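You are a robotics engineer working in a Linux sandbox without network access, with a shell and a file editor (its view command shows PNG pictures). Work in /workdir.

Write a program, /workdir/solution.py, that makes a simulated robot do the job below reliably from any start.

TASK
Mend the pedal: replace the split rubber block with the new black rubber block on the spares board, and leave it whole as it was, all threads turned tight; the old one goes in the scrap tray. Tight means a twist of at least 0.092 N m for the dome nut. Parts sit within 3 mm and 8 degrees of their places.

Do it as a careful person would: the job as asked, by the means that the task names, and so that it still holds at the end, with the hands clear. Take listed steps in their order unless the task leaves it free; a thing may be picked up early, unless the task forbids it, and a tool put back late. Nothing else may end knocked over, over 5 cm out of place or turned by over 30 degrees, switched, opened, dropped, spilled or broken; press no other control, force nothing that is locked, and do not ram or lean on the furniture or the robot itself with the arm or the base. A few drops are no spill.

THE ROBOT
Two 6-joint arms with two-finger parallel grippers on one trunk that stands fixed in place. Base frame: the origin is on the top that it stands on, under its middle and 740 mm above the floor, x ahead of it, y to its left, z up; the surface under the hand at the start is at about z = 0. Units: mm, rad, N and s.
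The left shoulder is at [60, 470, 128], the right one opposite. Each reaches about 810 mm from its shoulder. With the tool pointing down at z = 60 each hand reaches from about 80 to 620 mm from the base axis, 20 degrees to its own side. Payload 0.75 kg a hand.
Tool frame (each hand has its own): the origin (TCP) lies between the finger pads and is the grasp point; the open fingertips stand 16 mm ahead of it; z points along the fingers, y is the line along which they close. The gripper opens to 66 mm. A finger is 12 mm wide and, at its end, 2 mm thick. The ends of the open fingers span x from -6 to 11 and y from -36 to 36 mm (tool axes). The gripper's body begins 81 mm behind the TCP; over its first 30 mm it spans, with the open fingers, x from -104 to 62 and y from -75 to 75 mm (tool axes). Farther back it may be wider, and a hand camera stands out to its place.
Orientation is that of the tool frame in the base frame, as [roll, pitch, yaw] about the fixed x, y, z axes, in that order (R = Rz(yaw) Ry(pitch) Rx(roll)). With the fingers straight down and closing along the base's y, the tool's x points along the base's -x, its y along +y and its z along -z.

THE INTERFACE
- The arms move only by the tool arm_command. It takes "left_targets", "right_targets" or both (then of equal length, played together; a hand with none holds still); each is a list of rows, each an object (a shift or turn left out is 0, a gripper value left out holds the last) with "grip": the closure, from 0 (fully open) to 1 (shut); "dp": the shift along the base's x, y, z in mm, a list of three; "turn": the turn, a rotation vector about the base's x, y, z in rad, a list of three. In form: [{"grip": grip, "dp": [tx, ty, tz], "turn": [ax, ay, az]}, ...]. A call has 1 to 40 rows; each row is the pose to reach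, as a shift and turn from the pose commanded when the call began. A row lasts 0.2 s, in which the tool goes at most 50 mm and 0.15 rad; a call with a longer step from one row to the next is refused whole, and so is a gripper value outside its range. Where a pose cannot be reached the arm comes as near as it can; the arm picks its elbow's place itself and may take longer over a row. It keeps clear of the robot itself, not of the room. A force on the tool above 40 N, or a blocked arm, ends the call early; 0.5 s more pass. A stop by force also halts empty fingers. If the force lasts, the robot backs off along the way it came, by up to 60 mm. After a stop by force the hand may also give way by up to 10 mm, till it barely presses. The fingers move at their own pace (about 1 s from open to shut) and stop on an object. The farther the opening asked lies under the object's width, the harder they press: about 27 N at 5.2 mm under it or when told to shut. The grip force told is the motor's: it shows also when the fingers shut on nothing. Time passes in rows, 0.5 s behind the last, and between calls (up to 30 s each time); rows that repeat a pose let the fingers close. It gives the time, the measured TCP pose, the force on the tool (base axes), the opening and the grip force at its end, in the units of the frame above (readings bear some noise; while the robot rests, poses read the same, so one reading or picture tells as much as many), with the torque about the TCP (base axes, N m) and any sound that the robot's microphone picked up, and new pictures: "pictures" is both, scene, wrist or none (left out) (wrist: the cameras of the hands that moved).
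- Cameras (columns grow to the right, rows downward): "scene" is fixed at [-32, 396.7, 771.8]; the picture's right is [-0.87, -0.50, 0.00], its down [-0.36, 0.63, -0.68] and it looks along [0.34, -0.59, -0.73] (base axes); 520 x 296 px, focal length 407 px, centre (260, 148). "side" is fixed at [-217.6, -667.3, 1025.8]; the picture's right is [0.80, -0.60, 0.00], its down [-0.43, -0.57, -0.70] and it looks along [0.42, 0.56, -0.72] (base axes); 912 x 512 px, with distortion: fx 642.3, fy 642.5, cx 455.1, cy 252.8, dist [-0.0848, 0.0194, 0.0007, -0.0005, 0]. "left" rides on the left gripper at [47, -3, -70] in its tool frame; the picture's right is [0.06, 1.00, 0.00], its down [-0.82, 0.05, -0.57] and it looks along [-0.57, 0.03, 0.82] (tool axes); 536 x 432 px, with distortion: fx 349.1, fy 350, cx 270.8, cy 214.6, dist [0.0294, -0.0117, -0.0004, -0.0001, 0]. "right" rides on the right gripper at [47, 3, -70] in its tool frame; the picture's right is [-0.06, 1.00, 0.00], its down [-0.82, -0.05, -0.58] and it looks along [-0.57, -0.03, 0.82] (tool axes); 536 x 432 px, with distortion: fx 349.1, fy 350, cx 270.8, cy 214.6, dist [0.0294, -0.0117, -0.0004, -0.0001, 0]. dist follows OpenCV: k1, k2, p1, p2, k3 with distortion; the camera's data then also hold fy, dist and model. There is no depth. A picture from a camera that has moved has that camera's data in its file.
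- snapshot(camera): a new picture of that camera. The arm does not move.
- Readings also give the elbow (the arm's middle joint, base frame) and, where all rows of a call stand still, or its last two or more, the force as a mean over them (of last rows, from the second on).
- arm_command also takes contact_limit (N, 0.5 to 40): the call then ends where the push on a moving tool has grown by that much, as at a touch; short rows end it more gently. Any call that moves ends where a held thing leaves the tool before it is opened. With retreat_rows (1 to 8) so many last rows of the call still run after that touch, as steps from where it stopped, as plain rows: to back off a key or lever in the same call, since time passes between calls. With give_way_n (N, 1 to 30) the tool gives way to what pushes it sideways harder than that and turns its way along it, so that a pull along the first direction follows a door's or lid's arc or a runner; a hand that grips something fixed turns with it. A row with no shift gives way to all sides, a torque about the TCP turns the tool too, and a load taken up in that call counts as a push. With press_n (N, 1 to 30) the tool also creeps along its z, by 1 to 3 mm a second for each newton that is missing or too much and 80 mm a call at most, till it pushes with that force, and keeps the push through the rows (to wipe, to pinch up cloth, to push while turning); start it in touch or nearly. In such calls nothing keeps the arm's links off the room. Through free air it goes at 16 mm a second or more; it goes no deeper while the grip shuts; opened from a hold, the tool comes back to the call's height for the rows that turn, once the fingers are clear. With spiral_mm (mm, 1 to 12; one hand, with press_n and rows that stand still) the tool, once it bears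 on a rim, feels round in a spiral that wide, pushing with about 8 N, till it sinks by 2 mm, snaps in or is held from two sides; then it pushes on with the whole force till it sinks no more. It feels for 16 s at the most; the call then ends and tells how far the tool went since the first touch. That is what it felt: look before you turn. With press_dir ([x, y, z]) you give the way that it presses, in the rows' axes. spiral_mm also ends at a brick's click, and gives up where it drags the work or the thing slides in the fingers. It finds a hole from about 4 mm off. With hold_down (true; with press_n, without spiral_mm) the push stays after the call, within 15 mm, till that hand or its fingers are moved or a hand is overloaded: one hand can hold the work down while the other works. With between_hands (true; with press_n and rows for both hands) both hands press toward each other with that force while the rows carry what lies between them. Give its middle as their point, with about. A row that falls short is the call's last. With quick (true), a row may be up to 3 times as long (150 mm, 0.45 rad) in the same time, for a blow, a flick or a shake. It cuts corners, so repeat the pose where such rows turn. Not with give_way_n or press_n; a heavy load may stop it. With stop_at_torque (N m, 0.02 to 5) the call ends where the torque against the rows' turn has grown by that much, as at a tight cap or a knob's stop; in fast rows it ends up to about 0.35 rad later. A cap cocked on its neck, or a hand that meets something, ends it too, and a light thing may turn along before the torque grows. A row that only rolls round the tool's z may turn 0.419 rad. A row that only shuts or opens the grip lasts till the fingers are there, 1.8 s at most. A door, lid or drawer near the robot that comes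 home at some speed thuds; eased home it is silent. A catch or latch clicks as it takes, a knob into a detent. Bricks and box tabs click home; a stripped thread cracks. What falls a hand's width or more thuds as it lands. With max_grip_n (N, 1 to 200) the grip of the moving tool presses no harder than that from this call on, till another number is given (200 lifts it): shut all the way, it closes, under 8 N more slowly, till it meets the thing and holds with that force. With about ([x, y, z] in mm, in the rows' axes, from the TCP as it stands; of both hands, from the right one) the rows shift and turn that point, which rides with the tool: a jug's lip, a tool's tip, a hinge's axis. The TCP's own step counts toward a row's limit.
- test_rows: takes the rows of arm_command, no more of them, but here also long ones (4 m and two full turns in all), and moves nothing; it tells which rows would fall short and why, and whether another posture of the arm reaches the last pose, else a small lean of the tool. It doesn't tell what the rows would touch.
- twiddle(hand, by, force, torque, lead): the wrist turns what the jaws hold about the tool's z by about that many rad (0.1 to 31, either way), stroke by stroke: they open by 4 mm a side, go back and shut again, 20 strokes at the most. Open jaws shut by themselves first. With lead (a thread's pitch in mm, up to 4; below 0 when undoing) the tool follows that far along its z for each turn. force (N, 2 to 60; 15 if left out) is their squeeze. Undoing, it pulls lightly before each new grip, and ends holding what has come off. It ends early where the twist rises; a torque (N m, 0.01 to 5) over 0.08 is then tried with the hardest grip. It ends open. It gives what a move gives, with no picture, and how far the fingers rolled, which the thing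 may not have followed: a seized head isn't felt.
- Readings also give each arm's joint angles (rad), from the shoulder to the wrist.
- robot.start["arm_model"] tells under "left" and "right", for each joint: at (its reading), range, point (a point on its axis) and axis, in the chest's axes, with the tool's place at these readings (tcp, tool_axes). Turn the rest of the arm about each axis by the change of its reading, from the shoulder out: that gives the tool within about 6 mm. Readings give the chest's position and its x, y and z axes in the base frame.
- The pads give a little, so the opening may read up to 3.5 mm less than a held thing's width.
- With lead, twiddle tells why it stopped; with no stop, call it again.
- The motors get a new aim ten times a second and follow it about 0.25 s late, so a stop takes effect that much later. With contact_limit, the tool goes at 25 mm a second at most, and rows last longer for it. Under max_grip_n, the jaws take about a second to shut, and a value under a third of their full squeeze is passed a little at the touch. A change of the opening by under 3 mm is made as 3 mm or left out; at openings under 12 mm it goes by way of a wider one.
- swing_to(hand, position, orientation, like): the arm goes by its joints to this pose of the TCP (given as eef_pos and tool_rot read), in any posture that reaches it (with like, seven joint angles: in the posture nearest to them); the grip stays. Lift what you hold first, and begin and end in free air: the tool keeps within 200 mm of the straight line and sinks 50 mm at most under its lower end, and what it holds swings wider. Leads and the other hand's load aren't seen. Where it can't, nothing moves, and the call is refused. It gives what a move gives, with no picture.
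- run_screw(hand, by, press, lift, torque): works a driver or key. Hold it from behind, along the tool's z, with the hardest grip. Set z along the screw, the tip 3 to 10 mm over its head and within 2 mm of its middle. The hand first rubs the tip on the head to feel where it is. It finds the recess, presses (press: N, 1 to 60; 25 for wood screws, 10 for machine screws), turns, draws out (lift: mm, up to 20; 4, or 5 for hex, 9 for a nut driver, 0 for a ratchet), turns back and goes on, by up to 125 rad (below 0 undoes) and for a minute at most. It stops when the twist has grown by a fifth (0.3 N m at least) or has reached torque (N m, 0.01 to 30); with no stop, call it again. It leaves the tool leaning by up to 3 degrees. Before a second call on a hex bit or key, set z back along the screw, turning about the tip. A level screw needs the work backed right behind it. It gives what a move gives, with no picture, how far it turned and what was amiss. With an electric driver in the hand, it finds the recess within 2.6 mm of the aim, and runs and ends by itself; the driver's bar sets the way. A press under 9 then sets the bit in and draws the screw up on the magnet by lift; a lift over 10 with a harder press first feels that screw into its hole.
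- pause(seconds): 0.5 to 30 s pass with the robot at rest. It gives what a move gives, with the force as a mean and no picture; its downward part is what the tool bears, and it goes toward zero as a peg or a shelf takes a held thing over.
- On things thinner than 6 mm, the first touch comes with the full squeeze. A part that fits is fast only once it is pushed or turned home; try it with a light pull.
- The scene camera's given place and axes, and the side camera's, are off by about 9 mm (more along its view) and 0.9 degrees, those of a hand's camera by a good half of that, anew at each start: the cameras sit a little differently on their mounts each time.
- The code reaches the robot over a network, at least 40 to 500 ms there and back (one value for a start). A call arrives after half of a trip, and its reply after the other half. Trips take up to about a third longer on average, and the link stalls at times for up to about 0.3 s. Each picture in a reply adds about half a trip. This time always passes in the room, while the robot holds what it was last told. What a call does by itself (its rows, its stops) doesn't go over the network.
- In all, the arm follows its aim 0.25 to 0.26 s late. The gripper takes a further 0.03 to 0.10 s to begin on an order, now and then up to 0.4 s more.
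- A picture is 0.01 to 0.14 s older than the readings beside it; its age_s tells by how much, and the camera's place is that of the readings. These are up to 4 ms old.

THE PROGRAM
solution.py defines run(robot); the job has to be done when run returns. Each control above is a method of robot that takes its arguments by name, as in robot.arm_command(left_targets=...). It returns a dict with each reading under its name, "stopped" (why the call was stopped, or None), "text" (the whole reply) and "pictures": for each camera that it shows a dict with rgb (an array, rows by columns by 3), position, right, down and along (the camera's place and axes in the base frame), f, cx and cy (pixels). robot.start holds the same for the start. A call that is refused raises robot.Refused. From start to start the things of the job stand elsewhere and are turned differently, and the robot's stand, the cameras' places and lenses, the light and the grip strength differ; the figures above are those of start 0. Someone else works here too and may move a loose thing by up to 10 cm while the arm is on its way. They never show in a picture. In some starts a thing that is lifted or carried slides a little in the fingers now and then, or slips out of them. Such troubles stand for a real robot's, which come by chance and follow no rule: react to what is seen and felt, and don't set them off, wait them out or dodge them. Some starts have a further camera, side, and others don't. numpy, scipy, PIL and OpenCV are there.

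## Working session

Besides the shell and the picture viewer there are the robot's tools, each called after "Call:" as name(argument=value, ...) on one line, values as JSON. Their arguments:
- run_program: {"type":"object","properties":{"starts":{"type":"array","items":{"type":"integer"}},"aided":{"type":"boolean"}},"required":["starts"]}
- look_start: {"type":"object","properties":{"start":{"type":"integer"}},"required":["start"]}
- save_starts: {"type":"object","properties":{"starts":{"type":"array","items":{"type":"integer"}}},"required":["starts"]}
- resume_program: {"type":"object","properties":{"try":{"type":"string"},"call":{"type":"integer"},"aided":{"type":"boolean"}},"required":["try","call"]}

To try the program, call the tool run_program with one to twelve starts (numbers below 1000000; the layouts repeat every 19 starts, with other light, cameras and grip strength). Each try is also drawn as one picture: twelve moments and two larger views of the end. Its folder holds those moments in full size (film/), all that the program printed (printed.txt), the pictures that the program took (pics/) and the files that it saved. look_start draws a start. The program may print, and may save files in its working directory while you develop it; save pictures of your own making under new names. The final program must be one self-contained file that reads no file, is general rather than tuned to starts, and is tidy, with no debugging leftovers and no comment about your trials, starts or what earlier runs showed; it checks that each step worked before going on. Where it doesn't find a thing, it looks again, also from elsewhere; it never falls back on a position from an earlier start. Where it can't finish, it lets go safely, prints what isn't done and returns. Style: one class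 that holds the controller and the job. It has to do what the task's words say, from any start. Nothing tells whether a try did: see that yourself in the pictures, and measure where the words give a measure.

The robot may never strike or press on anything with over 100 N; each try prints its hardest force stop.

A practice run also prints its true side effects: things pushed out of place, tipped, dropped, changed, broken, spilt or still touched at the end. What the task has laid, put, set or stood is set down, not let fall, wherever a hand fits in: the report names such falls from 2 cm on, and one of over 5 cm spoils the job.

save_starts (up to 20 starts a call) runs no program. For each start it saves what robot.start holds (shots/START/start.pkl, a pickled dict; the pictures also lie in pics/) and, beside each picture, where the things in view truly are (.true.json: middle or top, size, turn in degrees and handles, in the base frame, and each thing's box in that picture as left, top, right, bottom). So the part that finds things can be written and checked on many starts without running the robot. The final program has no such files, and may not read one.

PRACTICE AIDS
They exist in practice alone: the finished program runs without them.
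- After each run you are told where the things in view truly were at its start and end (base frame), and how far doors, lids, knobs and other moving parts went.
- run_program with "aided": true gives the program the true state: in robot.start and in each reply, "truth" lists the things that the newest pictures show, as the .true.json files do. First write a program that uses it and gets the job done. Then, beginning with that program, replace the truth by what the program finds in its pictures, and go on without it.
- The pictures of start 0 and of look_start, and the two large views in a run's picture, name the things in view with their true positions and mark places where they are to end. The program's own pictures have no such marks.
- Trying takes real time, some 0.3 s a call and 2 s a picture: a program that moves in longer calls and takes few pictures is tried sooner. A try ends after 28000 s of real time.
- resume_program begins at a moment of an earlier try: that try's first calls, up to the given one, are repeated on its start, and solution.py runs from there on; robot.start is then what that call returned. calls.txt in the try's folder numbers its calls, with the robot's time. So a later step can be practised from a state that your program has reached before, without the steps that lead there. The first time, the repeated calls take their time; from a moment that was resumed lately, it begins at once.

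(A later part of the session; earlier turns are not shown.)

```bash
cd /workdir; cat my/job.py
```

```text
from core import *

# ---------------------------------------------------------------- the job

USUAL_ERRORS = np.array([.03, .02, .02, .04, .03, .03, 4, 4, 4, .008, .008, .008])
SIGHT = np.array([-.4, 0, .917])
HEX, PITCH = PI / 3, 1.
BLOCK_RESTS = [flat(z=39), flat(z=12) @ spun(Y, PI / 2)]

# How a part is held, in its own frame: the fingers close along y, on a width of `across`, and their tips
# pass the point at height `pinch` by `depth`. Its foot lies at height `foot`; `twins` turn it into itself.
NUT_HOLD = Record(across=12, opening=22, pinch=6., depth=3., foot=0.,
                  twins=[spun(Z, k * HEX) for k in range(6)])
PLATE_HOLD = Record(across=29, opening=44, pinch=6.5, depth=3.5, foot=0., twins=[flat(), spun(Z, PI)])
BLOCK_HOLD = Record(across=24, opening=40, pinch=18., depth=10., foot=-33.,
                    twins=[spun(Z, k * PI / 2) @ spun(X, end) for k in range(4) for end in (0, PI)])


def sighting(view, found, shift, angle):
    """A fit as a measurement in its camera's frame, no surer than that shift and angle."""
    spread = inv(found.info + np.eye(6) * 1e-4) + np.diag([shift ** 2] * 3 + [angle ** 2] * 3)
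    return Record(view=view, back=inv(found.pose) @ view.camera, weight=np.linalg.cholesky(inv(spread)).T)


class PedalJob:
    def __init__(self, robot):
        self.robot, self.reading = robot, robot.start
        self.arms = []
        for name, side in (('left', 1), ('right', -1)):
            arm = Record(name=name, side=side, shoulder=np.array([60., 470 * side, 128]),
                         offsets=np.zeros(6), play=np.zeros(6), load=None, finger_fits=[])
            read = self.motors(arm)[1]
            arm.aim = self.motors(arm)[0]
            arm.mount = arm.stated_mount = inv(read) @ make_view(robot.start['pictures'][name]).camera
            self.arms.append(arm)
        self.views, self.pedal_fits, self.pedal = [], [], flat()
        self.things = []
        self.holder = self.add('holder', HOLDER + SPINDLE + ROD_PAIR, flat(), 'pedal')
        self.plate = self.add('end plate', PLATE, flat(z=PLATE_SEAT), 'pedal', PLATE_HOLD)
        self.nuts = [self.add('dome nut', NUT, flat(x, 0, NUT_SEAT, PI / 2), 'pedal', NUT_HOLD)
                     for x in (RODS, -RODS)]
        self.old, self.kept = (self.add(name, SPLIT_BLOCK, flat(x, z=BLOCK_SEAT), 'pedal', BLOCK_HOLD)
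                               for name, x in (('split block', RODS), ('sound block', -RODS)))
        self.new, self.tray = self.add('new block', BLOCK, hold=BLOCK_HOLD), self.add('scrap tray', TRAY)
        self.leaflet, self.board = self.add('leaflet', LEAFLET), self.add('spares board', BOARD)
        self.pedal_found, self.free = False, None

    def note(self, *words):
        pass

    # ------------------------------------------------------------ what is where

    def add(self, name, shape, pose=None, on=None, hold=None):
        """on: 'table', 'pedal' or an arm's name, which the pose is relative to; None if not known."""
        self.things.append(Record(name=name, shape=shape, pose=pose, on=on, hold=hold))
        return self.things[-1]

    def where(self, thing):
        if thing.on in MIRROR:
            return self.tool(next(arm for arm in self.arms if arm.name == thing.on)) @ thing.pose
        return self.pedal @ thing.pose if thing.on == 'pedal' else thing.pose

    def pedal_shape(self, *without):
        return [s for t in self.things if t.on == 'pedal' and not any(t is w for w in without)
                for s in placed(t.pose, t.shape)]

    def scene(self, *without):
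        places = ('table', 'pedal') if self.pedal_found else ('table',)
        return POLE + [s for t in self.things if t.on in places and not any(t is w for w in without)
                       for s in placed(self.where(t), t.shape)]

    def hand(self, arm, width=None):
        """The hand with what it holds, in the tool's frame."""
        load = placed(arm.load.pose, arm.load.shape) if arm.load else []
        return fingers(self.width(arm) if width is None else width) + HAND_BODY + load

    # ------------------------------------------------------------ readings

    def motors(self, arm):
        """The joint angles and the tool's pose as the motors read them."""
        R = Rotation.from_euler('xyz', self.reading[arm.name + '_tool_rot']).as_matrix()
        return (np.delete(self.reading[arm.name + '_joint angles'], 2) * MIRROR[arm.name],
                frame(self.reading[arm.name + '_eef_pos'], R))

    def tool(self, arm, motors=None, offsets=None):
        """Where the tool truly is, as far as the calibration tells."""
        q, read = motors or self.motors(arm)
        offsets = arm.offsets if offsets is None else offsets
        return forward(arm.shoulder, q + offsets) @ inv(forward(arm.shoulder, q)) @ read

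    def joints(self, arm):
        q = self.motors(arm)[0] + arm.offsets
        exact = backward(arm.shoulder, self.tool(arm), q[5])
        return q if exact is None else exact

    def width(self, arm):
        return self.reading[arm.name + '_width']

    def look(self, arm):
        view = make_view(self.robot.snapshot(camera=arm.name)['pictures'][arm.name])
        view.arm, view.motors, view.width = arm, self.motors(arm), self.width(arm)
        view.camera = self.tool(arm) @ arm.mount
        return view

    def fingers_in(self, view):
        return placed(view.camera @ inv(view.arm.mount), fingers(view.width))

    # ------------------------------------------------------------ motion

    def reset(self, arm, q):
        """Swings to a posture, after which the commanded pose is known exactly."""
        T = forward(arm.shoulder, q)
        self.reading = self.robot.swing_to(
            hand=arm.name, position=T[:3, 3].tolist(), like=np.insert(q * MIRROR[arm.name], 2, 0).tolist(),
            orientation=Rotation.from_matrix(T[:3, :3]).as_euler('xyz').tolist())
        arm.aim, arm.play = q, np.zeros(6)

    def follow(self, arm, path, width=None, **options):
        """Plays joint angles row by row, taking up the dead band of each joint that turns back.

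        Tells whether it got to the end; a stop that wasn't asked for is an error.
        """
        q, aim, play, aims = self.joints(arm), arm.aim, arm.play, []
        for goal in path:
            pushed = np.clip(play + (goal - q) / .002, -1, 1) * (np.abs(goal - q) > 1e-7)
            aim = aim + goal - q + DEAD_BAND * (pushed - play)
            aim[2] = max(aim[2], .3)
            q, play = goal, pushed
            aims.append(aim)
        arm.play = play
        grip = {} if width is None else {'grip': 1 - width / 66}
        for first in range(0, len(aims), 40):
            start = forward(arm.shoulder, arm.aim)
            steps = [gap(forward(arm.shoulder, aim), start) for aim in aims[first:first + 40]]
            rows = [dict(dp=step[:3].tolist(), turn=step[3:].tolist(), **grip) for step in steps]
            self.reading = self.robot.arm_command(**{arm.name + '_targets': rows}, **options)
            arm.aim = aims[first + len(steps) - 1]
            stopped = self.reading['stopped']
            if stopped and 'the measured one' in stopped:
                arm.aim, arm.play = self.motors(arm)[0], np.zeros(6)
            if stopped and not options:
                raise RuntimeError(f'the {arm.name} arm was stopped: {stopped}')
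            if stopped:
                return False
        return True

    def swing(self, arm, q, goal):
        """Rows from one posture to another, joint by joint."""
        poses = [forward(arm.shoulder, step) for step in np.linspace(q, goal, 5)]
        speed = 4 * np.max([norm(gap(A, B).reshape(2, 3), axis=1) for A, B in zip(poses, poses[1:])], axis=0)
        return list(np.linspace(q, goal, int(max(speed[0] / 22, speed[1] / .1)) + 2)[1:])

    def line(self, arm, q, pose, step=20.):
        """Rows that take the tool straight from a posture to a pose."""
        start, path = forward(arm.shoulder, q), [q]
        far = norm(gap(pose, start).reshape(2, 3), axis=1)
        for share in np.linspace(0, 1, int(max(far[0] / step, far[1] / .08)) + 2)[1:]:
            path.append(reach_for(arm.shoulder, between(start, pose, share), path[-1][5]))
            if path[-1] is None:
                raise RuntimeError(f'a place is out of the {arm.name} arm\'s reach')
        return path[1:]

    def posture(self, arm, pose, lean=0.):
        """The joint angles for a pose, if the arm gets there without leaning by more than that."""
        q = reach_for(arm.shoulder, pose, most=lean)
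        return q if q is not None and self.allowed(arm, q, .05) else None

    def allowed(self, arm, q, margin=0.):
        return (LOWEST + margin < q - arm.offsets).all() and (q - arm.offsets < HIGHEST - margin).all()

    def room(self, arm, path, *without, width=None):
        """The least distance of the hand from the table and the things on it, over some postures."""
        hand, scene = self.hand(arm, width), self.scene(*without) + TABLE
        return min(apart(placed(forward(arm.shoulder, q), hand), scene) for q in path)

    def route(self, arm, goal):
        """The lowest way to a posture that keeps clear of everything, or None."""
        def raised(q, level):
            T = forward(arm.shoulder, q)
            return self.line(arm, q, flat(z=level - T[2, 3]) @ T) if level > T[2, 3] else [q]

        q, best = self.joints(arm), (8, None)
        for detour, level in itertools.product((False, True), range(0, 340, 30)):
            up, down = raised(q, level), raised(goal, level)[::-1] + [goal]
            stops = [up[-1]] + [np.r_[self.home(arm)[:5], roll] for roll in (q[5], goal[5]) if detour] + down[:1]
            across = [row for a, b in zip(stops, stops[1:]) for row in self.swing(arm, a, b)]
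            room = min(25, self.room(arm, up[-1:] + across))
            if room > best[0] + 1 and all(self.allowed(arm, row) for row in up[1:] + down):
                best = room, up + up[-1:] + across + down
            if best[0] >= 24:
                break
        return best[1]

    def travel(self, arm, goal, width=None):
        path = self.route(arm, goal)
        if path is None:
            raise RuntimeError(f'the {arm.name} hand has no free way')
        self.follow(arm, path, width)

    def go(self, arm, pose, width=None, step=20., near=.8, tries=4):
        """Goes straight to a pose, and makes up for falling short."""
        for _ in range(tries):
            path = self.line(arm, self.joints(arm), pose, step)
            self.follow(arm, path, width)
            off = gap(forward(arm.shoulder, path[-1]), self.tool(arm))
            self.note('go', off * (1, 1, 1, 57, 57, 57), 'lag', ((arm.aim - self.motors(arm)[0]) * 1e3).round())
            if norm(off[:3]) < near and norm(off[3:]) < near / 60:
                break

    def roll(self, q, to, step=.4):
        """Rows that only turn the last joint."""
        return list(np.linspace(q, np.r_[q[:5], to], int(abs(to - q[5]) / step) + 2))

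    def grip(self, arm, width, **options):
        self.follow(arm, [self.joints(arm)], width, **options)

    def home(self, arm):
        return backward(arm.shoulder, pointing_down((290, 400 * arm.side, 300), -.3 * arm.side))

    def viewpoints(self, arm, target, distances, room=25):
        """Postures in which the hand's camera has a point in view, ahead of the fingers."""
        for yaw, lean, tilt, distance in itertools.product(np.arange(-PI, PI, PI / 6), (.45, .2, -.1, -.4, -.7),
                                                           (0, -.3, .3), distances):
            R = (pointing_down(target, yaw, lean) @ spun(X, tilt))[:3, :3]
            q = self.posture(arm, frame(target - R @ (arm.mount[:3, 3] + distance * SIGHT), R))
            if q is not None and self.room(arm, [q]) > room:
                yield q

    # ------------------------------------------------------------ calibration

    def fit_fingers(self, view):
        """Finds the fingers in a picture, which tells how the camera sits on its hand."""
        arm, shape = view.arm, fingers(view.width, FINGER_END)
        expected, spread = view.camera @ inv(arm.stated_mount), (5, 5, 7, .01, .01, .01)
        starts = [view.camera @ inv(arm.mount)]
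        if not arm.finger_fits:
            starts += [expected @ flat(x, y, z) for x in (-5, 5) for y in (-5, 5) for z in (-7, 7)]
        best = max((fit(view, shape, T, spread, reaches=(24, 12, 6, 3, 3), expected=expected) for T in starts),
                   key=lambda f: f.score)
        if best.score > .65:
            arm.finger_fits.append(sighting(view, best, .15, .001))
            self.calibrate()

    def calibrate(self):
        """Joint offsets and camera mounts that best explain all fits of the fingers and the pedal."""
        def unpack(x):
            return {arm.name: (part[:6], arm.stated_mount @ twist(part[6:]))
                    for arm, part in zip(self.arms, x[:24].reshape(2, 12))}

        def misfits(x):
            errors, pedal = unpack(x), flat(x[24], x[25], 0, x[26])
            rows = [x[:24] / np.tile(USUAL_ERRORS, 2)]
            for arm in self.arms:
                tool = inv(errors[arm.name][1])
                rows += [s.weight @ untwist(s.back @ tool) for s in arm.finger_fits]
            for s in self.pedal_fits:
                offsets, mount = errors[s.view.arm.name]
                camera = self.tool(s.view.arm, s.view.motors, offsets) @ mount
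                rows.append(s.weight @ untwist(s.back @ inv(camera) @ pedal))
            return np.concatenate(rows)

        start = [np.r_[arm.offsets, untwist(inv(arm.stated_mount) @ arm.mount)] for arm in self.arms]
        start = np.r_[start[0], start[1], self.pedal[:2, 3], yaw_of(self.pedal)]
        scale = np.r_[USUAL_ERRORS, USUAL_ERRORS, 10, 10, .03]
        result = least_squares(lambda step: misfits(start + step * scale), np.zeros(27), loss='soft_l1',
                               f_scale=2., max_nfev=25, ftol=1e-4)
        x = start + result.x * scale
        for arm in self.arms:
            arm.offsets, arm.mount = unpack(x)[arm.name]
        self.pedal = flat(x[24], x[25], 0, x[26])
        for view in self.views:
            view.camera = self.tool(view.arm, view.motors) @ view.arm.mount
        return norm(result.fun[len(result.fun) - 6 * len(self.pedal_fits):].reshape(-1, 6), axis=1)

    def fit_pedal(self, view):
        """The pedal's pose as one picture shows it, or None."""
        shape, cover = self.pedal_shape(), self.fingers_in(view)
        starts = [self.pedal] + [m.pose @ spun(Z, PI * (m.pose[:3, 0] @ self.pedal[:3, 0] < 0))
                                 for m in match(view, shape, [flat()], cover)[:2]]
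        fits = [fit(view, shape, T, (30, 30, 20, .06, .06, .15), cover, (20, 12, 6, 3, 3)) for T in starts]
        masks = patches(view, 'blue', cover)
        fits = [f for f in fits if f.score > .45 and slide(view, masks, shape, f.pose, 0).overlap > .55]
        return max(fits, key=lambda f: f.score, default=None)
< truncated lines 284-391 >
...------------------------- holding things

    def take(self, arm, thing):
        """Notes that a thing is now square between the fingers."""
        T = inv(self.tool(arm)) @ self.where(thing)
        face = T[:3, np.argmax(np.abs(T[1, :3]))]
        R = turn(np.cross(face * np.sign(face[1]), Y))
        thing.pose, thing.on, arm.load = frame(T[:3, 3] * (1, 0, 1), R @ T[:3, :3]), arm.name, thing

    def leave(self, arm, on):
        thing, T = arm.load, self.where(arm.load)
        thing.pose, thing.on, arm.load = (inv(self.pedal) @ T if on == 'pedal' else T), on, None

    def see_load(self, view):
        """Measures how the held thing lies between the fingers."""
        thing, pinch = view.arm.load, flat(z=TIP - 4)
        there, inside = view.camera @ inv(view.arm.mount) @ pinch, inv(pinch) @ thing.pose
        found = fit(view, placed(inside, thing.shape), there, (2, .3, 2, .005, .06, .01), self.fingers_in(view),
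                    (12, 6, 3, 3))
        self.note('load', round(found.score, 2), int(found.length), untwist(inv(there) @ found.pose) * (1, 1, 1, 57, 57, 57))
        thing.pose = pinch @ inv(there) @ found.pose @ inside
        return found

    def see(self, view, thing, rise=1.):
        """Follows a thing in a picture from near by."""
        if thing.on == 'pedal':
            return self.see_pedal(view)
        level = frame(thing.pose[:3, 3])
        inside = inv(level) @ thing.pose
        cover = self.fingers_in(view) + self.load_in(view) + self.scene(thing, self.board)
        found = fit(view, placed(inside, thing.shape), level, (8, 8, rise, .005, .005, .15), cover, (20, 12, 6, 3, 3))
        self.note('see', thing.name, round(found.score, 2), int(found.length), gap(found.pose, level) * (1, 1, 1, 57, 57, 57))
        thing.pose = found.pose @ inside
        return found

    def strain(self, arm, pose, lift, lean=.01):
        """How awkward it is for an arm to be at a pose and to rise from it; infinite if it cannot."""
        postures = [self.posture(arm, flat(z=z) @ pose, lean) for z in (0, lift)]
        if any(q is None for q in postures):
            return np.inf
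        return 2 * (1 + pose[2, 2]) + sum(.002 * q[5] ** 2 + max(0, .9 - q[2]) ** 2 for q in postures)

    def clear(self, pose, thing):
        """Whether the open hand has room round a thing at that pose."""
        scene = self.scene(thing) + TABLE
        return (apart(placed(pose, HAND_BODY), scene) > 12
                and apart(placed(pose, fingers(thing.hold.opening)), scene) > 1.5)

    def best_goal(self, arm, thing, held, place):
        """The easiest of a place's poses for a thing held like that, and its strain; or None."""
        base = self.where(place.base) if place.base else flat()
        tools = [base @ goal @ inv(held) for goal in place.goals]
        strains = place.costs + np.array([self.strain(arm, tool, place.entry + 12, place.lean) for tool in tools])
        for k in np.argsort(strains)[:min(40, np.isfinite(strains).sum())]:
            if self.clear(tools[k], thing):
                return strains[k], place.goals[k]
        return None

    def best_grasp(self, thing, place):
        """The arm, and the tool's pose on the thing, that best take it to a place; or None."""
        hold, there, choices = thing.hold, self.where(thing), []
        lift = ROD_TOP + 12 - there[2, 3] - hold.foot if thing.on == 'pedal' else 25
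        leans = (0, .2, .4, .6, .75) if abs(there[2, 2]) > .7 else (.87, .95, 1.05)
        for arm, lean, sign, depth in itertools.product(self.arms, leans, (1, -1), (hold.depth, hold.depth / 3)):
            grasp = pointing_down(Z * hold.pinch, 0, lean * sign) @ flat(z=depth - TIP)
            for twin in hold.twins if lean <= place.steepest else ():
                tool = there @ twin @ grasp
                if tool[2, 2] < -.7 and abs(tool[2, 1]) < .55:
                    choices.append((self.strain(arm, tool, lift, place.lean) + 1 - depth / hold.depth, arm, twin, grasp))
        best = np.inf, None
        for strain, arm, twin, grasp in sorted(choices, key=lambda choice: choice[0]):
            if strain < best[0] - .05 and self.clear(there @ twin @ grasp, thing):
                goal = self.best_goal(arm, thing, inv(grasp), place)
                if goal and strain + goal[0] < best[0]:
                    best = strain + goal[0], (arm, twin, grasp)
        return best[1]

    def use(self, arm):
        """Gets the other arm out of the way."""
        for other in self.arms:
            if other is not arm and norm(self.joints(other) - self.home(other)) > .2:
                self.travel(other, self.home(other))

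    def come_to(self, arm, thing, target):
        """Brings the open fingers round a thing, looking on the way. target() is the tool's pose there."""
        self.use(arm)
        self.travel(arm, reach_for(arm.shoulder, target() @ flat(z=-50)), thing.hold.opening)
        for back in (50, 25):
            self.go(arm, target() @ flat(z=-back), near=2, tries=2)
            self.see(self.look(arm), thing)
        self.go(arm, target(), step=8)

    def close_on(self, arm, thing):
        self.grip(arm, 0)
        if not -3.6 < self.width(arm) - thing.hold.across < 2.5:
            raise RuntimeError(f'the fingers missed the {thing.name}')

    def pick(self, arm, thing, grasp):
        self.come_to(arm, thing, lambda: self.where(thing) @ grasp)
        self.see(self.look(arm), thing)
        self.close_on(arm, thing)
        lift = ROD_TOP + 12 - self.where(thing)[2, 3] - thing.hold.foot if thing.on == 'pedal' else 25
        self.take(arm, thing)
        self.follow(arm, self.line(arm, self.joints(arm), flat(z=lift) @ self.tool(arm), 6))

    def lower(self, arm, pose, step=2.):
        """Lowers the held thing toward a pose, and tells by how much it stays above."""
        self.follow(arm, self.line(arm, self.joints(arm), pose @ inv(arm.load.pose), step))
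        off = gap(self.where(arm.load), pose)
        self.note('lower', off * (1, 1, 1, 57, 57, 57), self.reading[arm.name + '_wrist_force'])
        return off[2]

    def hover(self, arm, place, goal):
        """Brings the held thing just over its goal, looking on the way. Gives the goal in the base frame."""
        def there():
            return self.where(place.base) @ goal if place.base else goal

        def tool(height):
            return flat(z=place.entry + height) @ there() @ inv(arm.load.pose)

        self.use(arm)
        self.travel(arm, reach_for(arm.shoulder, tool(22)))
        for height, near in ((22, 2), (5, .7), (5, .7)):
            self.go(arm, tool(height), near=near, step=8)
            view = self.look(arm)
            self.see_load(view)
            if place.base:
                self.see(view, place.base)
            off = gap(self.tool(arm), tool(5))
            self.note('hover', off * (1, 1, 1, 57, 57, 57))
            if norm(off[:2]) < (.7 if place.entry else 4) and height == 5:
                break
        return there()

    def let_go(self, arm, on):
        opening = arm.load.hold.opening
        self.leave(arm, on)
        self.grip(arm, opening)

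    def withdraw(self, arm):
        self.follow(arm, self.line(arm, self.joints(arm), self.tool(arm) @ flat(z=-35), 8))

    def put(self, arm, place):
        thing = arm.load
        best = self.best_goal(arm, thing, thing.pose, place)
        if best is None:
            raise RuntimeError(f'the {thing.name} cannot be taken to its place')
        goal = self.hover(arm, place, best[1])
        if place.entry > 8:
            self.lower(arm, flat(z=place.entry - 6) @ goal)
            self.lower(arm, flat(z=4) @ goal, 5)
        self.lower(arm, flat(z=-3) @ goal)
        self.let_go(arm, 'pedal' if place.base is self.holder else 'table')
        self.withdraw(arm)
        self.see(self.look(arm), thing)

    def bring(self, thing, place):
        choice = self.best_grasp(thing, place)
        if choice is None:
            raise RuntimeError(f'no way to take the {thing.name} to its place')
        arm, twin, grasp = choice
        thing.pose = thing.pose @ twin
        self.note('grasp', thing.name, arm.name, rotvec((grasp @ spun(Y, PI))[:3, :3]), grasp[:3, 3])
        self.pick(arm, thing, grasp)
        self.put(arm, place)

    def look_at(self, point, distances=(190, 240)):
        """A picture of a point from the handiest viewpoint of the nearer free hand."""
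        for arm in sorted(self.arms, key=lambda arm: (arm.load is not None, norm(point - arm.shoulder))):
            choice = sorted(self.viewpoints(arm, point, distances, 30),
                            key=lambda q: 8 * forward(arm.shoulder, q)[2, 2] + .3 * abs(q[5]))
            if choice:
                self.use(arm)
                self.travel(arm, choice[0], None if arm.load else 66)
                return self.look(arm)
        raise RuntimeError('no hand gets a view')

    def inspect(self, thing, rests):
        """Looks closely where a thing is thought to be, and tells whether it is there."""
        view = self.look_at(thing.pose[:3, 3])
        cover = self.fingers_in(view) + self.load_in(view) + self.scene(thing, self.board)
        found = [m for m in match(view, thing.shape, rests, cover) if norm(gap(m.pose, thing.pose)[:2]) < 120]
        for m in found[:2]:
            thing.pose = m.pose
            self.note('match', m.overlap, m.share, m.pose[:3, 3], m.pose[2, 2])
            if self.see(view, thing, 6).score > .4:
                return True
        return False

    def find(self, thing, rests):
        for pose in self.candidates(self.views, thing.shape, rests, thing, self.board)[:3]:
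            thing.pose, thing.on = pose, 'table'
            if self.inspect(thing, rests):
                return
        thing.on = None
        raise RuntimeError(f'the {thing.name} is not to be seen')

    # ------------------------------------------------------------ places

    def tray_place(self):
        spots = [(x, y) for x in (-30, 0, 30) for y in (-15, 0, 15)]
        yaws = np.arange(8) * PI / 4
        return Record(base=self.tray, goals=[flat(x, y, 4 + 33, yaw) for x, y in spots for yaw in yaws],
                      costs=np.repeat(norm(spots, axis=1) / 300, len(yaws)), entry=0., lean=.03, steepest=1.1)

    def free_place(self, thing):
        """Spots of bare table, the better the roomier and the nearer to the pedal."""
        radius = norm(thing.shape[0].points[:, :2], axis=1).max()
        spots, free = CELLS[::5, ::5].reshape(-1, 3), self.free[::5, ::5].ravel()
        spots, free = spots[free > radius + 10], free[free > radius + 10]
        scene = self.scene(thing)
        room = np.min([(spots @ s.planes[:, :3].T + s.planes[:, 3] + 3 * s.planes[:, 2]).max(1) for s in scene
                       if s.points[:, 2].min() < 20], axis=0)
        room = np.minimum(room - 15, free) - radius
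        costs = norm(spots - self.pedal[:3, 3], axis=1) / 500 - np.minimum(room, 45) / 100
        best = [k for k in np.argsort(costs) if room[k] > 10][:60]
        yaws = np.arange(8) * PI / 4
        return Record(base=None, goals=[flat(*spots[k][:2], -thing.hold.foot, yaw) for k in best for yaw in yaws],
                      costs=np.repeat(costs[best] - costs.min(), len(yaws)), entry=0., lean=.08, steepest=1.1)

    def seat(self, thing, pose):
        """A thing's place on the pedal."""
        twins = [twin for twin in thing.hold.twins if twin[2, 2] > 0]
        return Record(base=self.holder, goals=[pose @ twin for twin in twins], costs=0., steepest=.8,
                      entry=ROD_TOP - pose[2, 3] - thing.hold.foot, lean=.08 if thing.shape is NUT else .01)

    # ------------------------------------------------------------ the nuts

    def wrench(self, arm, nut, roll):
        """The tool's pose on a nut that is on its rod, with the last joint at roll."""
        hold = nut.hold
        q = reach_for(arm.shoulder, pointing_down(carry(self.where(nut), Z * (hold.pinch - hold.depth + TIP))))
        T = forward(arm.shoulder, np.r_[q[:5], roll])
        return frame(carry(self.where(nut), Z * hold.pinch), T[:3, :3]) @ flat(z=hold.depth - TIP)

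    def free_roll(self, arm, nut):
        """The widest range of the last joint in which the hand turns freely on a nut."""
        rolls, scene = np.linspace(-2.85, 2.85, 39), self.scene(nut)
        free = [apart(placed(self.wrench(arm, nut, roll), HAND_BODY), scene) > 14 for roll in rolls]
        runs = [[roll for roll, _ in run] for clear, run in itertools.groupby(zip(rolls, free), lambda pair: pair[1])
                if clear]
        run = max(runs, key=len, default=[0.])
        return run[0], run[-1]

    def on_flats(self, arm, nut, limit):
        """The angle of the last joint, just inside a limit, at which the fingers face the nut's flats."""
        turned = yaw_of(inv(self.wrench(arm, nut, limit[0])) @ self.where(nut))
        way = np.sign(limit[1] - limit[0])
        return limit[0] + way * (way * turned % HEX)

    def arm_for(self, nut):
        pose = pointing_down(carry(self.where(nut), Z * (3 + TIP)))
        return min(self.arms, key=lambda arm: norm(pose[:3, 3] - arm.shoulder))

    def stroke(self, arm, nut, limits, step=.4, **options):
        """Grips a nut at one limit of the last joint and turns it to the other. Gives the turns made."""
        roll = self.on_flats(arm, nut, limits)
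        self.follow(arm, self.roll(self.joints(arm), roll), nut.hold.opening)
        if norm(gap(self.wrench(arm, nut, roll), self.tool(arm))[:3]) > 1.5:
            self.go(arm, self.wrench(arm, nut, roll), near=1.5, tries=3)
        self.close_on(arm, nut)
        q = self.joints(arm)
        self.follow(arm, self.roll(q, limits[1], step), **options)
        angle = q[5] - self.joints(arm)[5]
        nut.pose = nut.pose @ flat(z=angle / (2 * PI) * PITCH, yaw=angle)
        return abs(angle) / (2 * PI)

    def undo(self, nut):
        arm = self.arm_for(nut)
        limits = self.free_roll(arm, nut)[::-1]
        self.come_to(arm, nut, lambda: self.wrench(arm, nut, self.on_flats(arm, nut, limits)))
        while nut.pose[2, 3] < ROD_TOP + 2:
            self.stroke(arm, nut, limits)
            self.note('undo', nut.pose[2, 3], self.reading[arm.name + '_wrist_force'])
            if nut.pose[2, 3] > NUT_SEAT + 6.2:
                before = self.tool(arm)
                self.follow(arm, self.line(arm, self.joints(arm), flat(z=12) @ before, 3))
                self.note('pull', gap(self.tool(arm), before), self.reading[arm.name + '_wrist_force'])
                if self.tool(arm)[2, 3] - before[2, 3] > 9.5:
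                    nut.pose = inv(self.pedal) @ self.tool(arm) @ inv(before) @ self.where(nut)
                    self.take(arm, nut)
                    return arm
                self.follow(arm, self.line(arm, self.joints(arm), before, 3))
            self.grip(arm, nut.hold.opening)
        raise RuntimeError('a nut does not come off')
```

```bash
cd /workdir; cat my/harness.py; cat my/l.sh; cat my/dbg.py; cat solution.py; cat my/kin.py | head -80
```

```text
import pickle,time,os,traceback
from dbg import *
class Logged:
    """records calls"""
    def __init__(s,r): s.r=r; s.start=r.start; s.Refused=r.Refused; s.n=0; s.log=[]; s.f=open('log.txt','w')
    def __getattr__(s,name):
        def call(**k):
            o=getattr(s.r,name)(**k); s.n+=1
            s.log.append((name,k,{a:b for a,b in o.items() if a!='pictures'}))
            h=k.get('hand') or ('left' if 'left_targets' in k else 'right' if 'right_targets' in k else None)
            if h and h+'_width' in o:
                keep=[l for l in o['text'].split('\n') if not l.startswith(('left_','right_','chest','t:','left joints','right joints'))]
                ex={a:b for a,b in k.items() if not a.endswith('_targets')}
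                s.f.write(f"#{s.n} {name[:3]} {h[0]} r{len(k.get(h+'_targets',[]))} {ex or ''} t {o['t']} p {o[h+'_eef_pos']} F {o[h+'_wrist_force']} Tz {o[h+'_wrist_torque'][2]} w {o[h+'_width']} g {o[h+'_gripper_force']} q6 {o[h+'_joint angles'][6]} {' / '.join(keep)}\n")
            else: s.f.write(f"#{s.n} {name} {k if name!='test_rows' else o['text']} {list(o)if s.n<4 else ''}\n")
            s.f.flush(); return o
        return call
    def note(s,*a): print(*a,file=s.f); s.f.flush()
from job import *
class Dev(PedalJob):
    def note(s,*a): s.robot.note('   ',*a)
    def mark(s,name):
        r=s.robot; s.robot=None; s.calls=r.n; s.truth0=getattr(s,'truth0',r.start.get('truth'))
        rd=s.reading; s.reading={k:v for k,v in rd.items() if k!='pictures'}
        pickle.dump(s.__dict__,open(f'{name}.pkl','wb')); s.robot=r; r.note('MARK',name,'after call',r.n)
def restore(path,robot=None,cls=Dev):
    j=cls.__new__(cls); j.__dict__.update(pickle.load(open(path if path[0]=='/' else '/workdir/runs/'+path+'.pkl','rb')))
    if robot is not None: j.robot=Logged(robot); j.robot.n=j.calls; j.reading={**j.reading,**robot.start}
    else: j.robot=Record(note=print)
    return j
def tr(j,name,arm=None):
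    o=j.robot.snapshot(camera=arm.name if arm else 'scene')
    return [(t['centre'],t['yaw'],t['tilt']) for t in o.get('truth',[]) if t['name']==name and 'centre' in t]
#!/bin/bash
# l.sh [run] : short log of a run
d=$(ls -d /workdir/runs/${1}* | tail -1); echo $d
grep -v "snapshot\|^#[0-9]* swi" $d/log.txt | grep -v "^#.* g 0\.[0-9] q6 [-0-9.]* $" | grep -v "^    go " | cut -c1-${2:-200}
from core import *
import pickle,glob
def grid(ims,nc):
    h=max(i.shape[0] for i in ims); w=max(i.shape[1] for i in ims); nr=(len(ims)+nc-1)//nc
    o=np.zeros((nr*h,nc*w,3),np.uint8)
    for k,i in enumerate(ims): o[k//nc*h:k//nc*h+i.shape[0],k%nc*w:k%nc*w+i.shape[1]]=i
    return o
def save(im,n='z1.png'): cv2.imwrite('/workdir/my/'+n,np.ascontiguousarray(im[...,::-1]))
def draw(v,shapes,cover=(),sc=2,crop=None,txt=None,gamma=.8):
    im=cv2.resize((255*(np.clip(v.rgb,0,255)/255.)**gamma).astype(np.uint8),None,fx=sc,fy=sc,interpolation=cv2.INTER_CUBIC if sc>1 else cv2.INTER_AREA)
    if len(shapes):
        o=outline(v,placed(inv(v.camera),shapes),placed(inv(v.camera),cover),step=3.5/sc)
        for u in (o.uv+.5)*sc-.5: im[int(round(u[1])),int(round(u[0]))]=(0,255,0)
    if crop: im=im[int(crop[1]*sc):int(crop[3]*sc),int(crop[0]*sc):int(crop[2]*sc)].copy()
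    if txt is not None: cv2.putText(im,str(txt),(4,14),0,.45,(255,255,0),1,cv2.LINE_AA)
    return im
np.set_printoptions(linewidth=200,suppress=True,precision=2)
import sys; sys.path.insert(0,'/workdir/my')
from harness import *
def run(robot):
    j=restore('016_start4/snug',robot)
    nut=j.nuts[0]; a=j.arms[1]
    y0=tr(j,'dome nut',a)[1][1]; q0=j.joints(a)[5]
    j.grip(a,22); nut.pose[2,3]=124.; j.go(a,j.wrench(a,nut,q0))
    y=y0
    for way,n in ((1,18),(-1,14)):
      for k in range(n):
        r=q0+wrap(np.radians(y0-y),HEX)
        j.follow(a,j.roll(j.joints(a),r))
        if norm(gap(j.wrench(a,nut,r),j.tool(a))[:3])>1.2: j.go(a,j.wrench(a,nut,r),near=1.,tries=3)
        j.grip(a,0); out=[]
        for m in range(3):
            q=j.joints(a); j.follow(a,j.roll(q,q[5]+.09*way,.05)); out.append((j.reading['right_wrist_torque'][2],j.width(a)))
        F=j.reading['right_wrist_force']; j.grip(a,22)
        o=j.robot.snapshot(camera='right')['truth']; g=lambda n:[(t['centre'],t['yaw'],t['tilt']) for t in o if t['name']==n]
        j.note(y,'->',g('dome nut')[-1],out,F,g('pedal end plate')); y=g('dome nut')[-1][1]
import numpy as np,pickle,json
from scipy.spatial.transform import Rotation as Rot
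from scipy.optimize import least_squares
class Arm:
    def __init__(s,m,chest):
        s.at=np.array(m['at']); s.rng=np.array(m['range']); s.pt=np.array(m['point'])+chest; s.ax=np.array(m['axis'])
        s.T0=np.eye(4); s.T0[:3,:3]=Rot.from_matrix(np.array(m['tool_axes']).T).as_matrix(); s.T0[:3,3]=np.array(m['tcp'])+chest
    def fk(s,q):
        T=np.eye(4)
        for i in range(7):
            if i==2: continue
            R=Rot.from_rotvec(s.ax[i]/np.linalg.norm(s.ax[i])*(q[i]-s.at[i])).as_matrix()
            A=np.eye(4);A[:3,:3]=R;A[:3,3]=s.pt[i]-R@s.pt[i]; T=T@A
        return T@s.T0
def truth(s):
    th={}
    for c in ['scene','side','left','right']:
        try: d=json.load(open(f'/workdir/shots/{s}/pics/000_{c}.true.json'))
        except: continue
        for t in d['things']:
            if 'centre' in t: th[(t['name'],tuple(t['centre']))]=t
            elif 'top' in t: th[(t['name']+' top',tuple(t['top']))]=dict(t,centre=t['top'],name=t['name']+' top')
    return list(th.values())
if __name__=='__main__':
    d=pickle.load(open('/workdir/shots/0/start.pkl','rb'))
    for h in ['left','right']:
        a=Arm(d['arm_model'][h],np.array(d['chest position']))
        P=a.pt
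        print(h,np.linalg.norm(P[3]-P[1]),np.linalg.norm(P[5]-P[3]),np.linalg.norm(a.T0[:3,3]-P[5]))
        print(a.fk(np.zeros(7)).round(2))
    for s in range(19):
        o=[]
        for t in truth(s):
            if t['name'] in('dome nut','scrap tray top') or (t['name']=='black rubber block' and t['centre'][2]<60):
                c=np.array(t['centre'][:2]); o.append((t['name'][:5],-c[1],int(np.linalg.norm(c-[60,470])),int(np.linalg.norm(c-[60,-470]))))
        print(s,[(a,c,d) for a,b,c,d in sorted(o)])
```

```bash
cd /workdir; sed -n 278,395p my/job.py
```

```text
        starts = [self.pedal] + [m.pose @ spun(Z, PI * (m.pose[:3, 0] @ self.pedal[:3, 0] < 0))
                                 for m in match(view, shape, [flat()], cover)[:2]]
        fits = [fit(view, shape, T, (30, 30, 20, .06, .06, .15), cover, (20, 12, 6, 3, 3)) for T in starts]
        masks = patches(view, 'blue', cover)
        fits = [f for f in fits if f.score > .45 and slide(view, masks, shape, f.pose, 0).overlap > .55]
        return max(fits, key=lambda f: f.score, default=None)

    def learn_arm(self, arm):
        """Looks at the pedal from many sides, and so learns the arm's errors."""
        choice = sorted(self.viewpoints(arm, carry(self.pedal, (0, 0, 80)), (210, 265, 320), 40),
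                        key=lambda q: forward(arm.shoulder, q)[2, 2])
        choice = np.array(choice[:max(25, sum(forward(arm.shoulder, q)[2, 2] < -.87 for q in choice))])
        weights, chosen = (1, 1, 1, 1.5, 1.5, .4), []
        far = -norm((choice - self.joints(arm)) * weights, axis=1)
        for _ in range(8):
            chosen.append(choice[np.argmax(far)])
            far = np.min([norm((choice - q) * weights, axis=1) for q in chosen], axis=0)
        for q in chosen[:1] + sorted(chosen[1:], key=lambda q: q[5]):
            if self.route(arm, q) is None:
                continue
            self.travel(arm, q)
            view = self.look(arm)
            self.views.append(view)
            found = self.fit_pedal(view)
            if found:
                self.pedal_fits.append(sighting(view, found, .35, .002))
                before = gap(found.pose, self.pedal)
                misfit = self.calibrate()
                self.note('cal', arm.name, round(found.score, 2), before * (1, 1, 1, 57, 57, 57), misfit[-1].round(1))
            else:
                self.note('cal', arm.name, 'no fit')
        self.note(misfit, arm.offsets * 1e3)
        self.travel(arm, self.home(arm))

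    # ------------------------------------------------------------ finding things

    def survey(self, arm):
        """Pictures of the table from above."""
        for bearing, radius, width in ((.6, 270, 22), (.95, 300, 66), (1.4, 280, 66), (1.15, 430, 66)):
            yaw = -arm.side * bearing
            goal = reach_for(arm.shoulder, pointing_down(arm.shoulder + turn(Z * yaw) @ (radius, 0, 180), yaw, .2))
            self.follow(arm, self.swing(arm, self.joints(arm), goal) + [goal] * 2, width)
            self.views.append(self.look(arm))

    def candidates(self, views, shape, rests, *without):
        """Where a thing may be, going by all these pictures; the likeliest first."""
        scene = self.scene(*without)
        found = [m for view in views for m in match(view, shape, rests, self.fingers_in(view) + scene)]
        ranked = []
        while found:
            spots = np.array([m.pose[:2, 3] for m in found])
            near = norm(spots[:, None] - spots, axis=2) < 55
            worth = np.array([m.overlap ** 2 * min(m.share, .8) for m in found])
            group = near[np.argmax(near @ worth)]
            ranked.append(found[np.argmax(worth * group)].pose)
            found = [m for m, taken in zip(found, group) if not taken]
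        return ranked

    def map_table(self):
        """Finds the leaflet, the board and the free parts of the table."""
        plan = table_plan(self.views, [self.fingers_in(view) + self.scene(self.leaflet, self.board)
                                       for view in self.views])
        for thing, pose in ((self.leaflet, leaflet_on(plan)), (self.board, board_on(plan))):
            thing.pose, thing.on = pose, None if pose is None else 'table'
        self.free = cv2.distanceTransform(np.pad((plan.wood > .7) & (plan.edges < .4), 1).view(np.uint8),
                                          cv2.DIST_L2, 5)[1:-1, 1:-1] * CELL

    def get_ready(self):
        for arm in self.arms:
            self.reset(arm, self.home(arm))
        for arm in self.arms:
            self.survey(arm)
            self.travel(arm, self.home(arm))
        for view in sorted(self.views, key=lambda view: -view.width):
            self.fit_fingers(view)
        self.pedal = self.candidates(self.views, self.pedal_shape(), [flat()])[0]
        self.pedal_found = True
        self.map_table()
        for arm in self.arms:
            self.learn_arm(arm)
        self.map_table()
        self.find_split_block()

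    def see_pedal(self, view, *without):
        """Follows the pedal in a picture from near by."""
        cover = self.fingers_in(view) + self.load_in(view)
        found = fit(view, self.pedal_shape(*without), self.pedal, (8, 8, 2, .01, .01, .04), cover, (12, 6, 3, 3),
                    flat(*self.pedal[:2, 3], 0, yaw_of(self.pedal)))
        self.note('pedal', round(found.score, 2), int(found.length), gap(found.pose @ flat(z=125), self.pedal @ flat(z=125)) * (1, 1, 1, 57, 57, 57))
        self.pedal = found.pose
        return found

    def load_in(self, view):
        load = view.arm.load
        return placed(view.camera @ inv(view.arm.mount) @ load.pose, load.shape) if load else []

    def find_split_block(self):
        """Turns the pedal's frame so that its x points to the paler, perished block."""
        paler = []
        for view in self.views:
            light = np.log(view.rgb.mean(2) + 8)
            ends = [light[painted(view, placed(self.where(block), [solid(box(12, 12, -25, 15))]))
                          & ~painted(view, self.fingers_in(view) + self.scene(block, self.holder))]
                    for block in (self.old, self.kept)]
            if min(map(len, ends)) > 60:
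                paler.append(np.median(ends[0]) - np.median(ends[1]))
        self.note('paler', np.array(paler))
        if not paler or abs(np.median(paler)) < .2:
            raise RuntimeError('neither block looks split')
        if np.median(paler) < 0:
            self.pedal = self.pedal @ spun(Z, PI)
        self.kept.shape = BLOCK

    # ------------------------------------------------------------ holding things

    def take(self, arm, thing):
        """Notes that a thing is now square between the fingers."""
        T = inv(self.tool(arm)) @ self.where(thing)
```

```bash
cd /workdir; ls runs; ls runs/020*; cat runs/020*/printed.txt | tail -20; my/l.sh 020 260 | grep -v "^#" | head -40; python my/kin.py
```

```text
002_start4
003_start4
004_start1
004_start13
004_start14
004_start23
004_start3
004_start6
005_start14
006_start0
006_start10
006_start11
006_start15
006_start16
006_start18
006_start2
006_start5
006_start7
006_start9
007_start16
007_start4
008_start4
009_start4
010_start4
011_start4
012_start4
013_start4
014_start4
015_start4
016_start4
017_start4
018_start4
019_start4
020_start4
calls.txt
film
film.png
log.txt
pics
printed.txt
solution.py
/workdir/runs/020_start4
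    -158.0 -> ([243.0, 0.0, 132.0], -173.0, 0) [(-0.03, 11.2), (0.03, 11.2), (0.07, 11.2)] [-0.1, -1.2, -0.8] [([243.0, 34.0, 127.0], -91.0, 0)]
    -173.0 -> ([243.0, 0.0, 132.0], 173.0, 0) [(0.04, 10.8), (0.0, 10.8), (0.08, 10.8)] [-1.0, -2.7, -0.5] [([243.0, 34.0, 126.0], -91.0, 0)]
    173.0 -> ([243.0, 0.0, 132.0], 158.0, 0) [(0.04, 10.8), (0.06, 11.2), (0.04, 11.2)] [2.2, 3.6, 5.1] [([243.0, 34.0, 126.0], -91.0, 0)]
    158.0 -> ([243.0, 0.0, 132.0], 149.0, 0) [(0.22, 11.2), (0.24, 11.2), (0.28, 11.2)] [0.3, -3.3, -1.9] [([243.0, 34.0, 126.0], -91.0, 0)]
    149.0 -> ([242.0, 0.0, 132.0], 148.0, 0) [(0.23, 11.2), (0.25, 11.5), (0.24, 11.9)] [-0.6, -2.1, 0.3] [([243.0, 34.0, 126.0], -91.0, 0)]
    148.0 -> ([242.0, 0.0, 132.0], 146.0, 0) [(0.25, 11.2), (0.28, 11.5), (0.21, 11.9)] [-0.4, -0.4, -0.1] [([243.0, 34.0, 126.0], -91.0, 0)]
    146.0 -> ([242.0, 0.0, 132.0], 142.0, 0) [(0.03, 11.2), (0.29, 11.2), (0.25, 11.5)] [0.8, -0.3, 1.0] [([243.0, 34.0, 126.0], -91.0, 0)]
    142.0 -> ([242.0, 0.0, 132.0], 140.0, 0) [(0.23, 11.2), (0.25, 11.5), (0.19, 11.9)] [1.9, 3.9, 4.7] [([243.0, 34.0, 126.0], -91.0, 0)]
    140.0 -> ([242.0, 0.0, 132.0], 139.0, 0) [(0.21, 11.2), (0.2, 11.5), (0.22, 11.9)] [1.1, -2.6, -0.3] [([243.0, 34.0, 126.0], -91.0, 0)]
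    139.0 -> ([242.0, 0.0, 132.0], 138.0, 0) [(0.24, 11.2), (0.22, 11.5), (0.25, 11.9)] [0.9, -1.8, 0.1] [([243.0, 34.0, 126.0], -91.0, 0)]
    138.0 -> ([242.0, 0.0, 132.0], 137.0, 0) [(0.18, 11.2), (0.22, 11.5), (0.19, 11.9)] [-0.4, -4.6, -0.2] [([243.0, 34.0, 126.0], -91.0, 0)]
    137.0 -> ([242.0, 0.0, 132.0], 136.0, 0) [(0.28, 11.2), (0.28, 11.5), (0.25, 11.9)] [-0.5, -2.4, 0.1] [([243.0, 34.0, 126.0], -91.0, 0)]
    136.0 -> ([242.0, 0.0, 132.0], 136.0, 0) [(0.29, 11.2), (0.26, 11.5), (0.21, 11.9)] [-0.6, -1.0, 0.1] [([243.0, 34.0, 126.0], -91.0, 0)]
    136.0 -> ([242.0, 0.0, 132.0], 135.0, 0) [(0.23, 11.2), (0.26, 11.5), (0.18, 11.9)] [0.5, 0.3, 0.2] [([243.0, 34.0, 126.0], -91.0, 0)]
    135.0 -> ([242.0, 0.0, 132.0], 122.0, 0) [(0.13, 10.8), (0.11, 10.8), (0.13, 10.8)] [0.4, 1.4, 0.5] [([243.0, 33.0, 126.0], -91.0, 0)]
    122.0 -> ([242.0, 0.0, 132.0], 121.0, 0) [(0.23, 11.2), (0.24, 11.5), (0.26, 11.9)] [-1.5, -5.2, -0.5] [([243.0, 33.0, 126.0], -91.0, 0)]
    121.0 -> ([242.0, 0.0, 132.0], 108.0, 0) [(-0.01, 11.2), (0.01, 11.2), (0.14, 10.8)] [0.1, 1.1, -0.5] [([243.0, 33.0, 126.0], -91.0, 0)]
    108.0 -> ([242.0, 0.0, 132.0], 108.0, 0) [(0.23, 11.2), (0.24, 11.5), (0.23, 11.9)] [0.8, 3.7, 0.1] [([243.0, 33.0, 126.0], -91.0, 0)]
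    108.0 -> ([242.0, 0.0, 132.0], 108.0, 0) [(-0.25, 11.2), (-0.31, 11.5), (-0.24, 11.9)] [-0.9, -0.4, -2.1] [([243.0, 33.0, 126.0], -91.0, 0)]
    108.0 -> ([242.0, 0.0, 132.0], 112.0, 0) [(-0.2, 11.2), (-0.3, 11.5), (-0.23, 11.9)] [-1.5, -3.9, 0.2] [([243.0, 33.0, 126.0], -91.0, 0)]
    112.0 -> ([242.0, 0.0, 132.0], 113.0, 0) [(-0.28, 11.2), (-0.27, 11.5), (-0.2, 12.2)] [0.2, 0.8, 3.1] [([243.0, 33.0, 126.0], -90.0, 0)]
    113.0 -> ([242.0, 0.0, 132.0], 114.0, 0) [(-0.27, 11.2), (-0.28, 11.5), (-0.18, 11.9)] [2.0, -1.1, -0.3] [([243.0, 33.0, 126.0], -90.0, 0)]
    114.0 -> ([242.0, 0.0, 132.0], 125.0, 0) [(-0.22, 11.2), (-0.25, 11.5), (0.0, 11.2)] [0.0, 0.6, 3.1] [([243.0, 33.0, 126.0], -90.0, 0)]
    125.0 -> ([242.0, 0.0, 132.0], 127.0, 0) [(-0.23, 11.2), (-0.26, 11.5), (-0.25, 11.9)] [0.6, 1.2, -0.4] [([243.0, 33.0, 126.0], -90.0, 0)]
    127.0 -> ([242.0, 0.0, 132.0], 128.0, 0) [(-0.26, 11.2), (-0.3, 11.5), (-0.18, 11.9)] [0.3, -0.1, 0.5] [([243.0, 33.0, 126.0], -90.0, 0)]
    128.0 -> ([242.0, 0.0, 132.0], 129.0, 0) [(-0.19, 11.2), (-0.27, 11.5), (-0.2, 11.9)] [0.1, 1.1, -0.2] [([242.0, 33.0, 126.0], -90.0, 0)]
    129.0 -> ([242.0, 0.0, 132.0], 141.0, 0) [(-0.06, 10.8), (-0.26, 11.2), (-0.06, 11.2)] [1.3, 1.6, 3.1] [([242.0, 33.0, 126.0], -90.0, 0)]
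    141.0 -> ([242.0, 0.0, 132.0], 142.0, 0) [(-0.19, 11.2), (-0.26, 11.5), (-0.25, 11.9)] [0.6, 0.9, -0.5] [([242.0, 33.0, 126.0], -90.0, 0)]
    142.0 -> ([242.0, 0.0, 132.0], 144.0, 0) [(-0.16, 11.2), (-0.26, 11.5), (-0.27, 11.9)] [0.9, 1.4, -0.6] [([242.0, 33.0, 126.0], -90.0, 0)]
    144.0 -> ([242.0, 0.0, 132.0], 145.0, 0) [(-0.25, 11.2), (-0.28, 11.5), (-0.24, 11.9)] [0.9, 0.9, -2.8] [([242.0, 33.0, 126.0], -90.0, 0)]
    145.0 -> ([242.0, 0.0, 132.0], 147.0, 0) [(-0.19, 11.2), (-0.27, 11.5), (-0.24, 11.5)] [1.1, 3.5, -0.3] [([242.0, 33.0, 126.0], -90.0, 0)]
    147.0 -> ([242.0, 0.0, 132.0], 149.0, 0) [(-0.22, 11.2), (-0.21, 11.5), (-0.29, 11.9)] [0.4, 0.7, -0.4] [([242.0, 33.0, 126.0], -90.0, 0)]
left 305.90204314453337 299.9960833077659 199.7185269322804
[[  1.     0.    -0.   119.68]
 [ -0.     1.    -0.   469.87]
 [  0.     0.     1.   927.86]
 [  0.     0.     0.     1.  ]]
right 305.90478910929136 299.9756990157703 199.71627374853563
[[   1.     -0.     -0.    119.68]
 [   0.      1.      0.   -470.11]
 [   0.     -0.      1.    927.84]
 [   0.      0.      0.      1.  ]]
0 [('black', 461, 666), ('dome ', 495, 579), ('dome ', 561, 530), ('scrap', 697, 355)]
1 [('black', 457, 698), ('dome ', 438, 525), ('dome ', 504, 474), ('scrap', 678, 364)]
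2 [('black', 362, 639), ('dome ', 561, 553), ('dome ', 602, 487), ('scrap', 724, 312)]
3 [('black', 426, 559), ('dome ', 505, 585), ('dome ', 564, 526), ('scrap', 674, 349)]
4 [('black', 456, 671), ('dome ', 441, 568), ('dome ', 504, 504), ('scrap', 650, 403)]
5 [('black', 485, 510), ('dome ', 485, 643), ('dome ', 528, 579), ('scrap', 632, 422)]
6 [('black', 404, 635), ('dome ', 453, 533), ('dome ', 520, 473), ('scrap', 679, 346)]
7 [('black', 462, 621), ('dome ', 339, 619), ('dome ', 407, 562), ('scrap', 582, 442)]
8 [('black', 371, 663), ('dome ', 504, 593), ('dome ', 560, 533), ('scrap', 674, 351)]
9 [('black', 329, 800), ('dome ', 429, 602), ('dome ', 481, 535), ('scrap', 613, 386)]
10 [('black', 233, 712), ('dome ', 387, 573), ('dome ', 455, 510), ('scrap', 622, 380)]
11 [('black', 391, 606), ('dome ', 368, 580), ('dome ', 436, 517), ('scrap', 599, 395)]
12 [('black', 518, 470), ('dome ', 488, 597), ('dome ', 550, 541), ('scrap', 666, 369)]
13 [('black', 296, 706), ('dome ', 485, 582), ('dome ', 546, 525), ('scrap', 680, 356)]
14 [('black', 411, 651), ('dome ', 477, 563), ('dome ', 532, 497), ('scrap', 685, 348)]
15 [('black', 469, 586), ('dome ', 565, 481), ('dome ', 622, 416), ('scrap', 761, 285)]
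16 [('black', 290, 855), ('dome ', 340, 621), ('dome ', 389, 558), ('scrap', 564, 414)]
17 [('black', 393, 653), ('dome ', 511, 585), ('dome ', 574, 534), ('scrap', 672, 361)]
18 [('black', 378, 707), ('dome ', 500, 615), ('dome ', 558, 558), ('scrap', 634, 380)]
```

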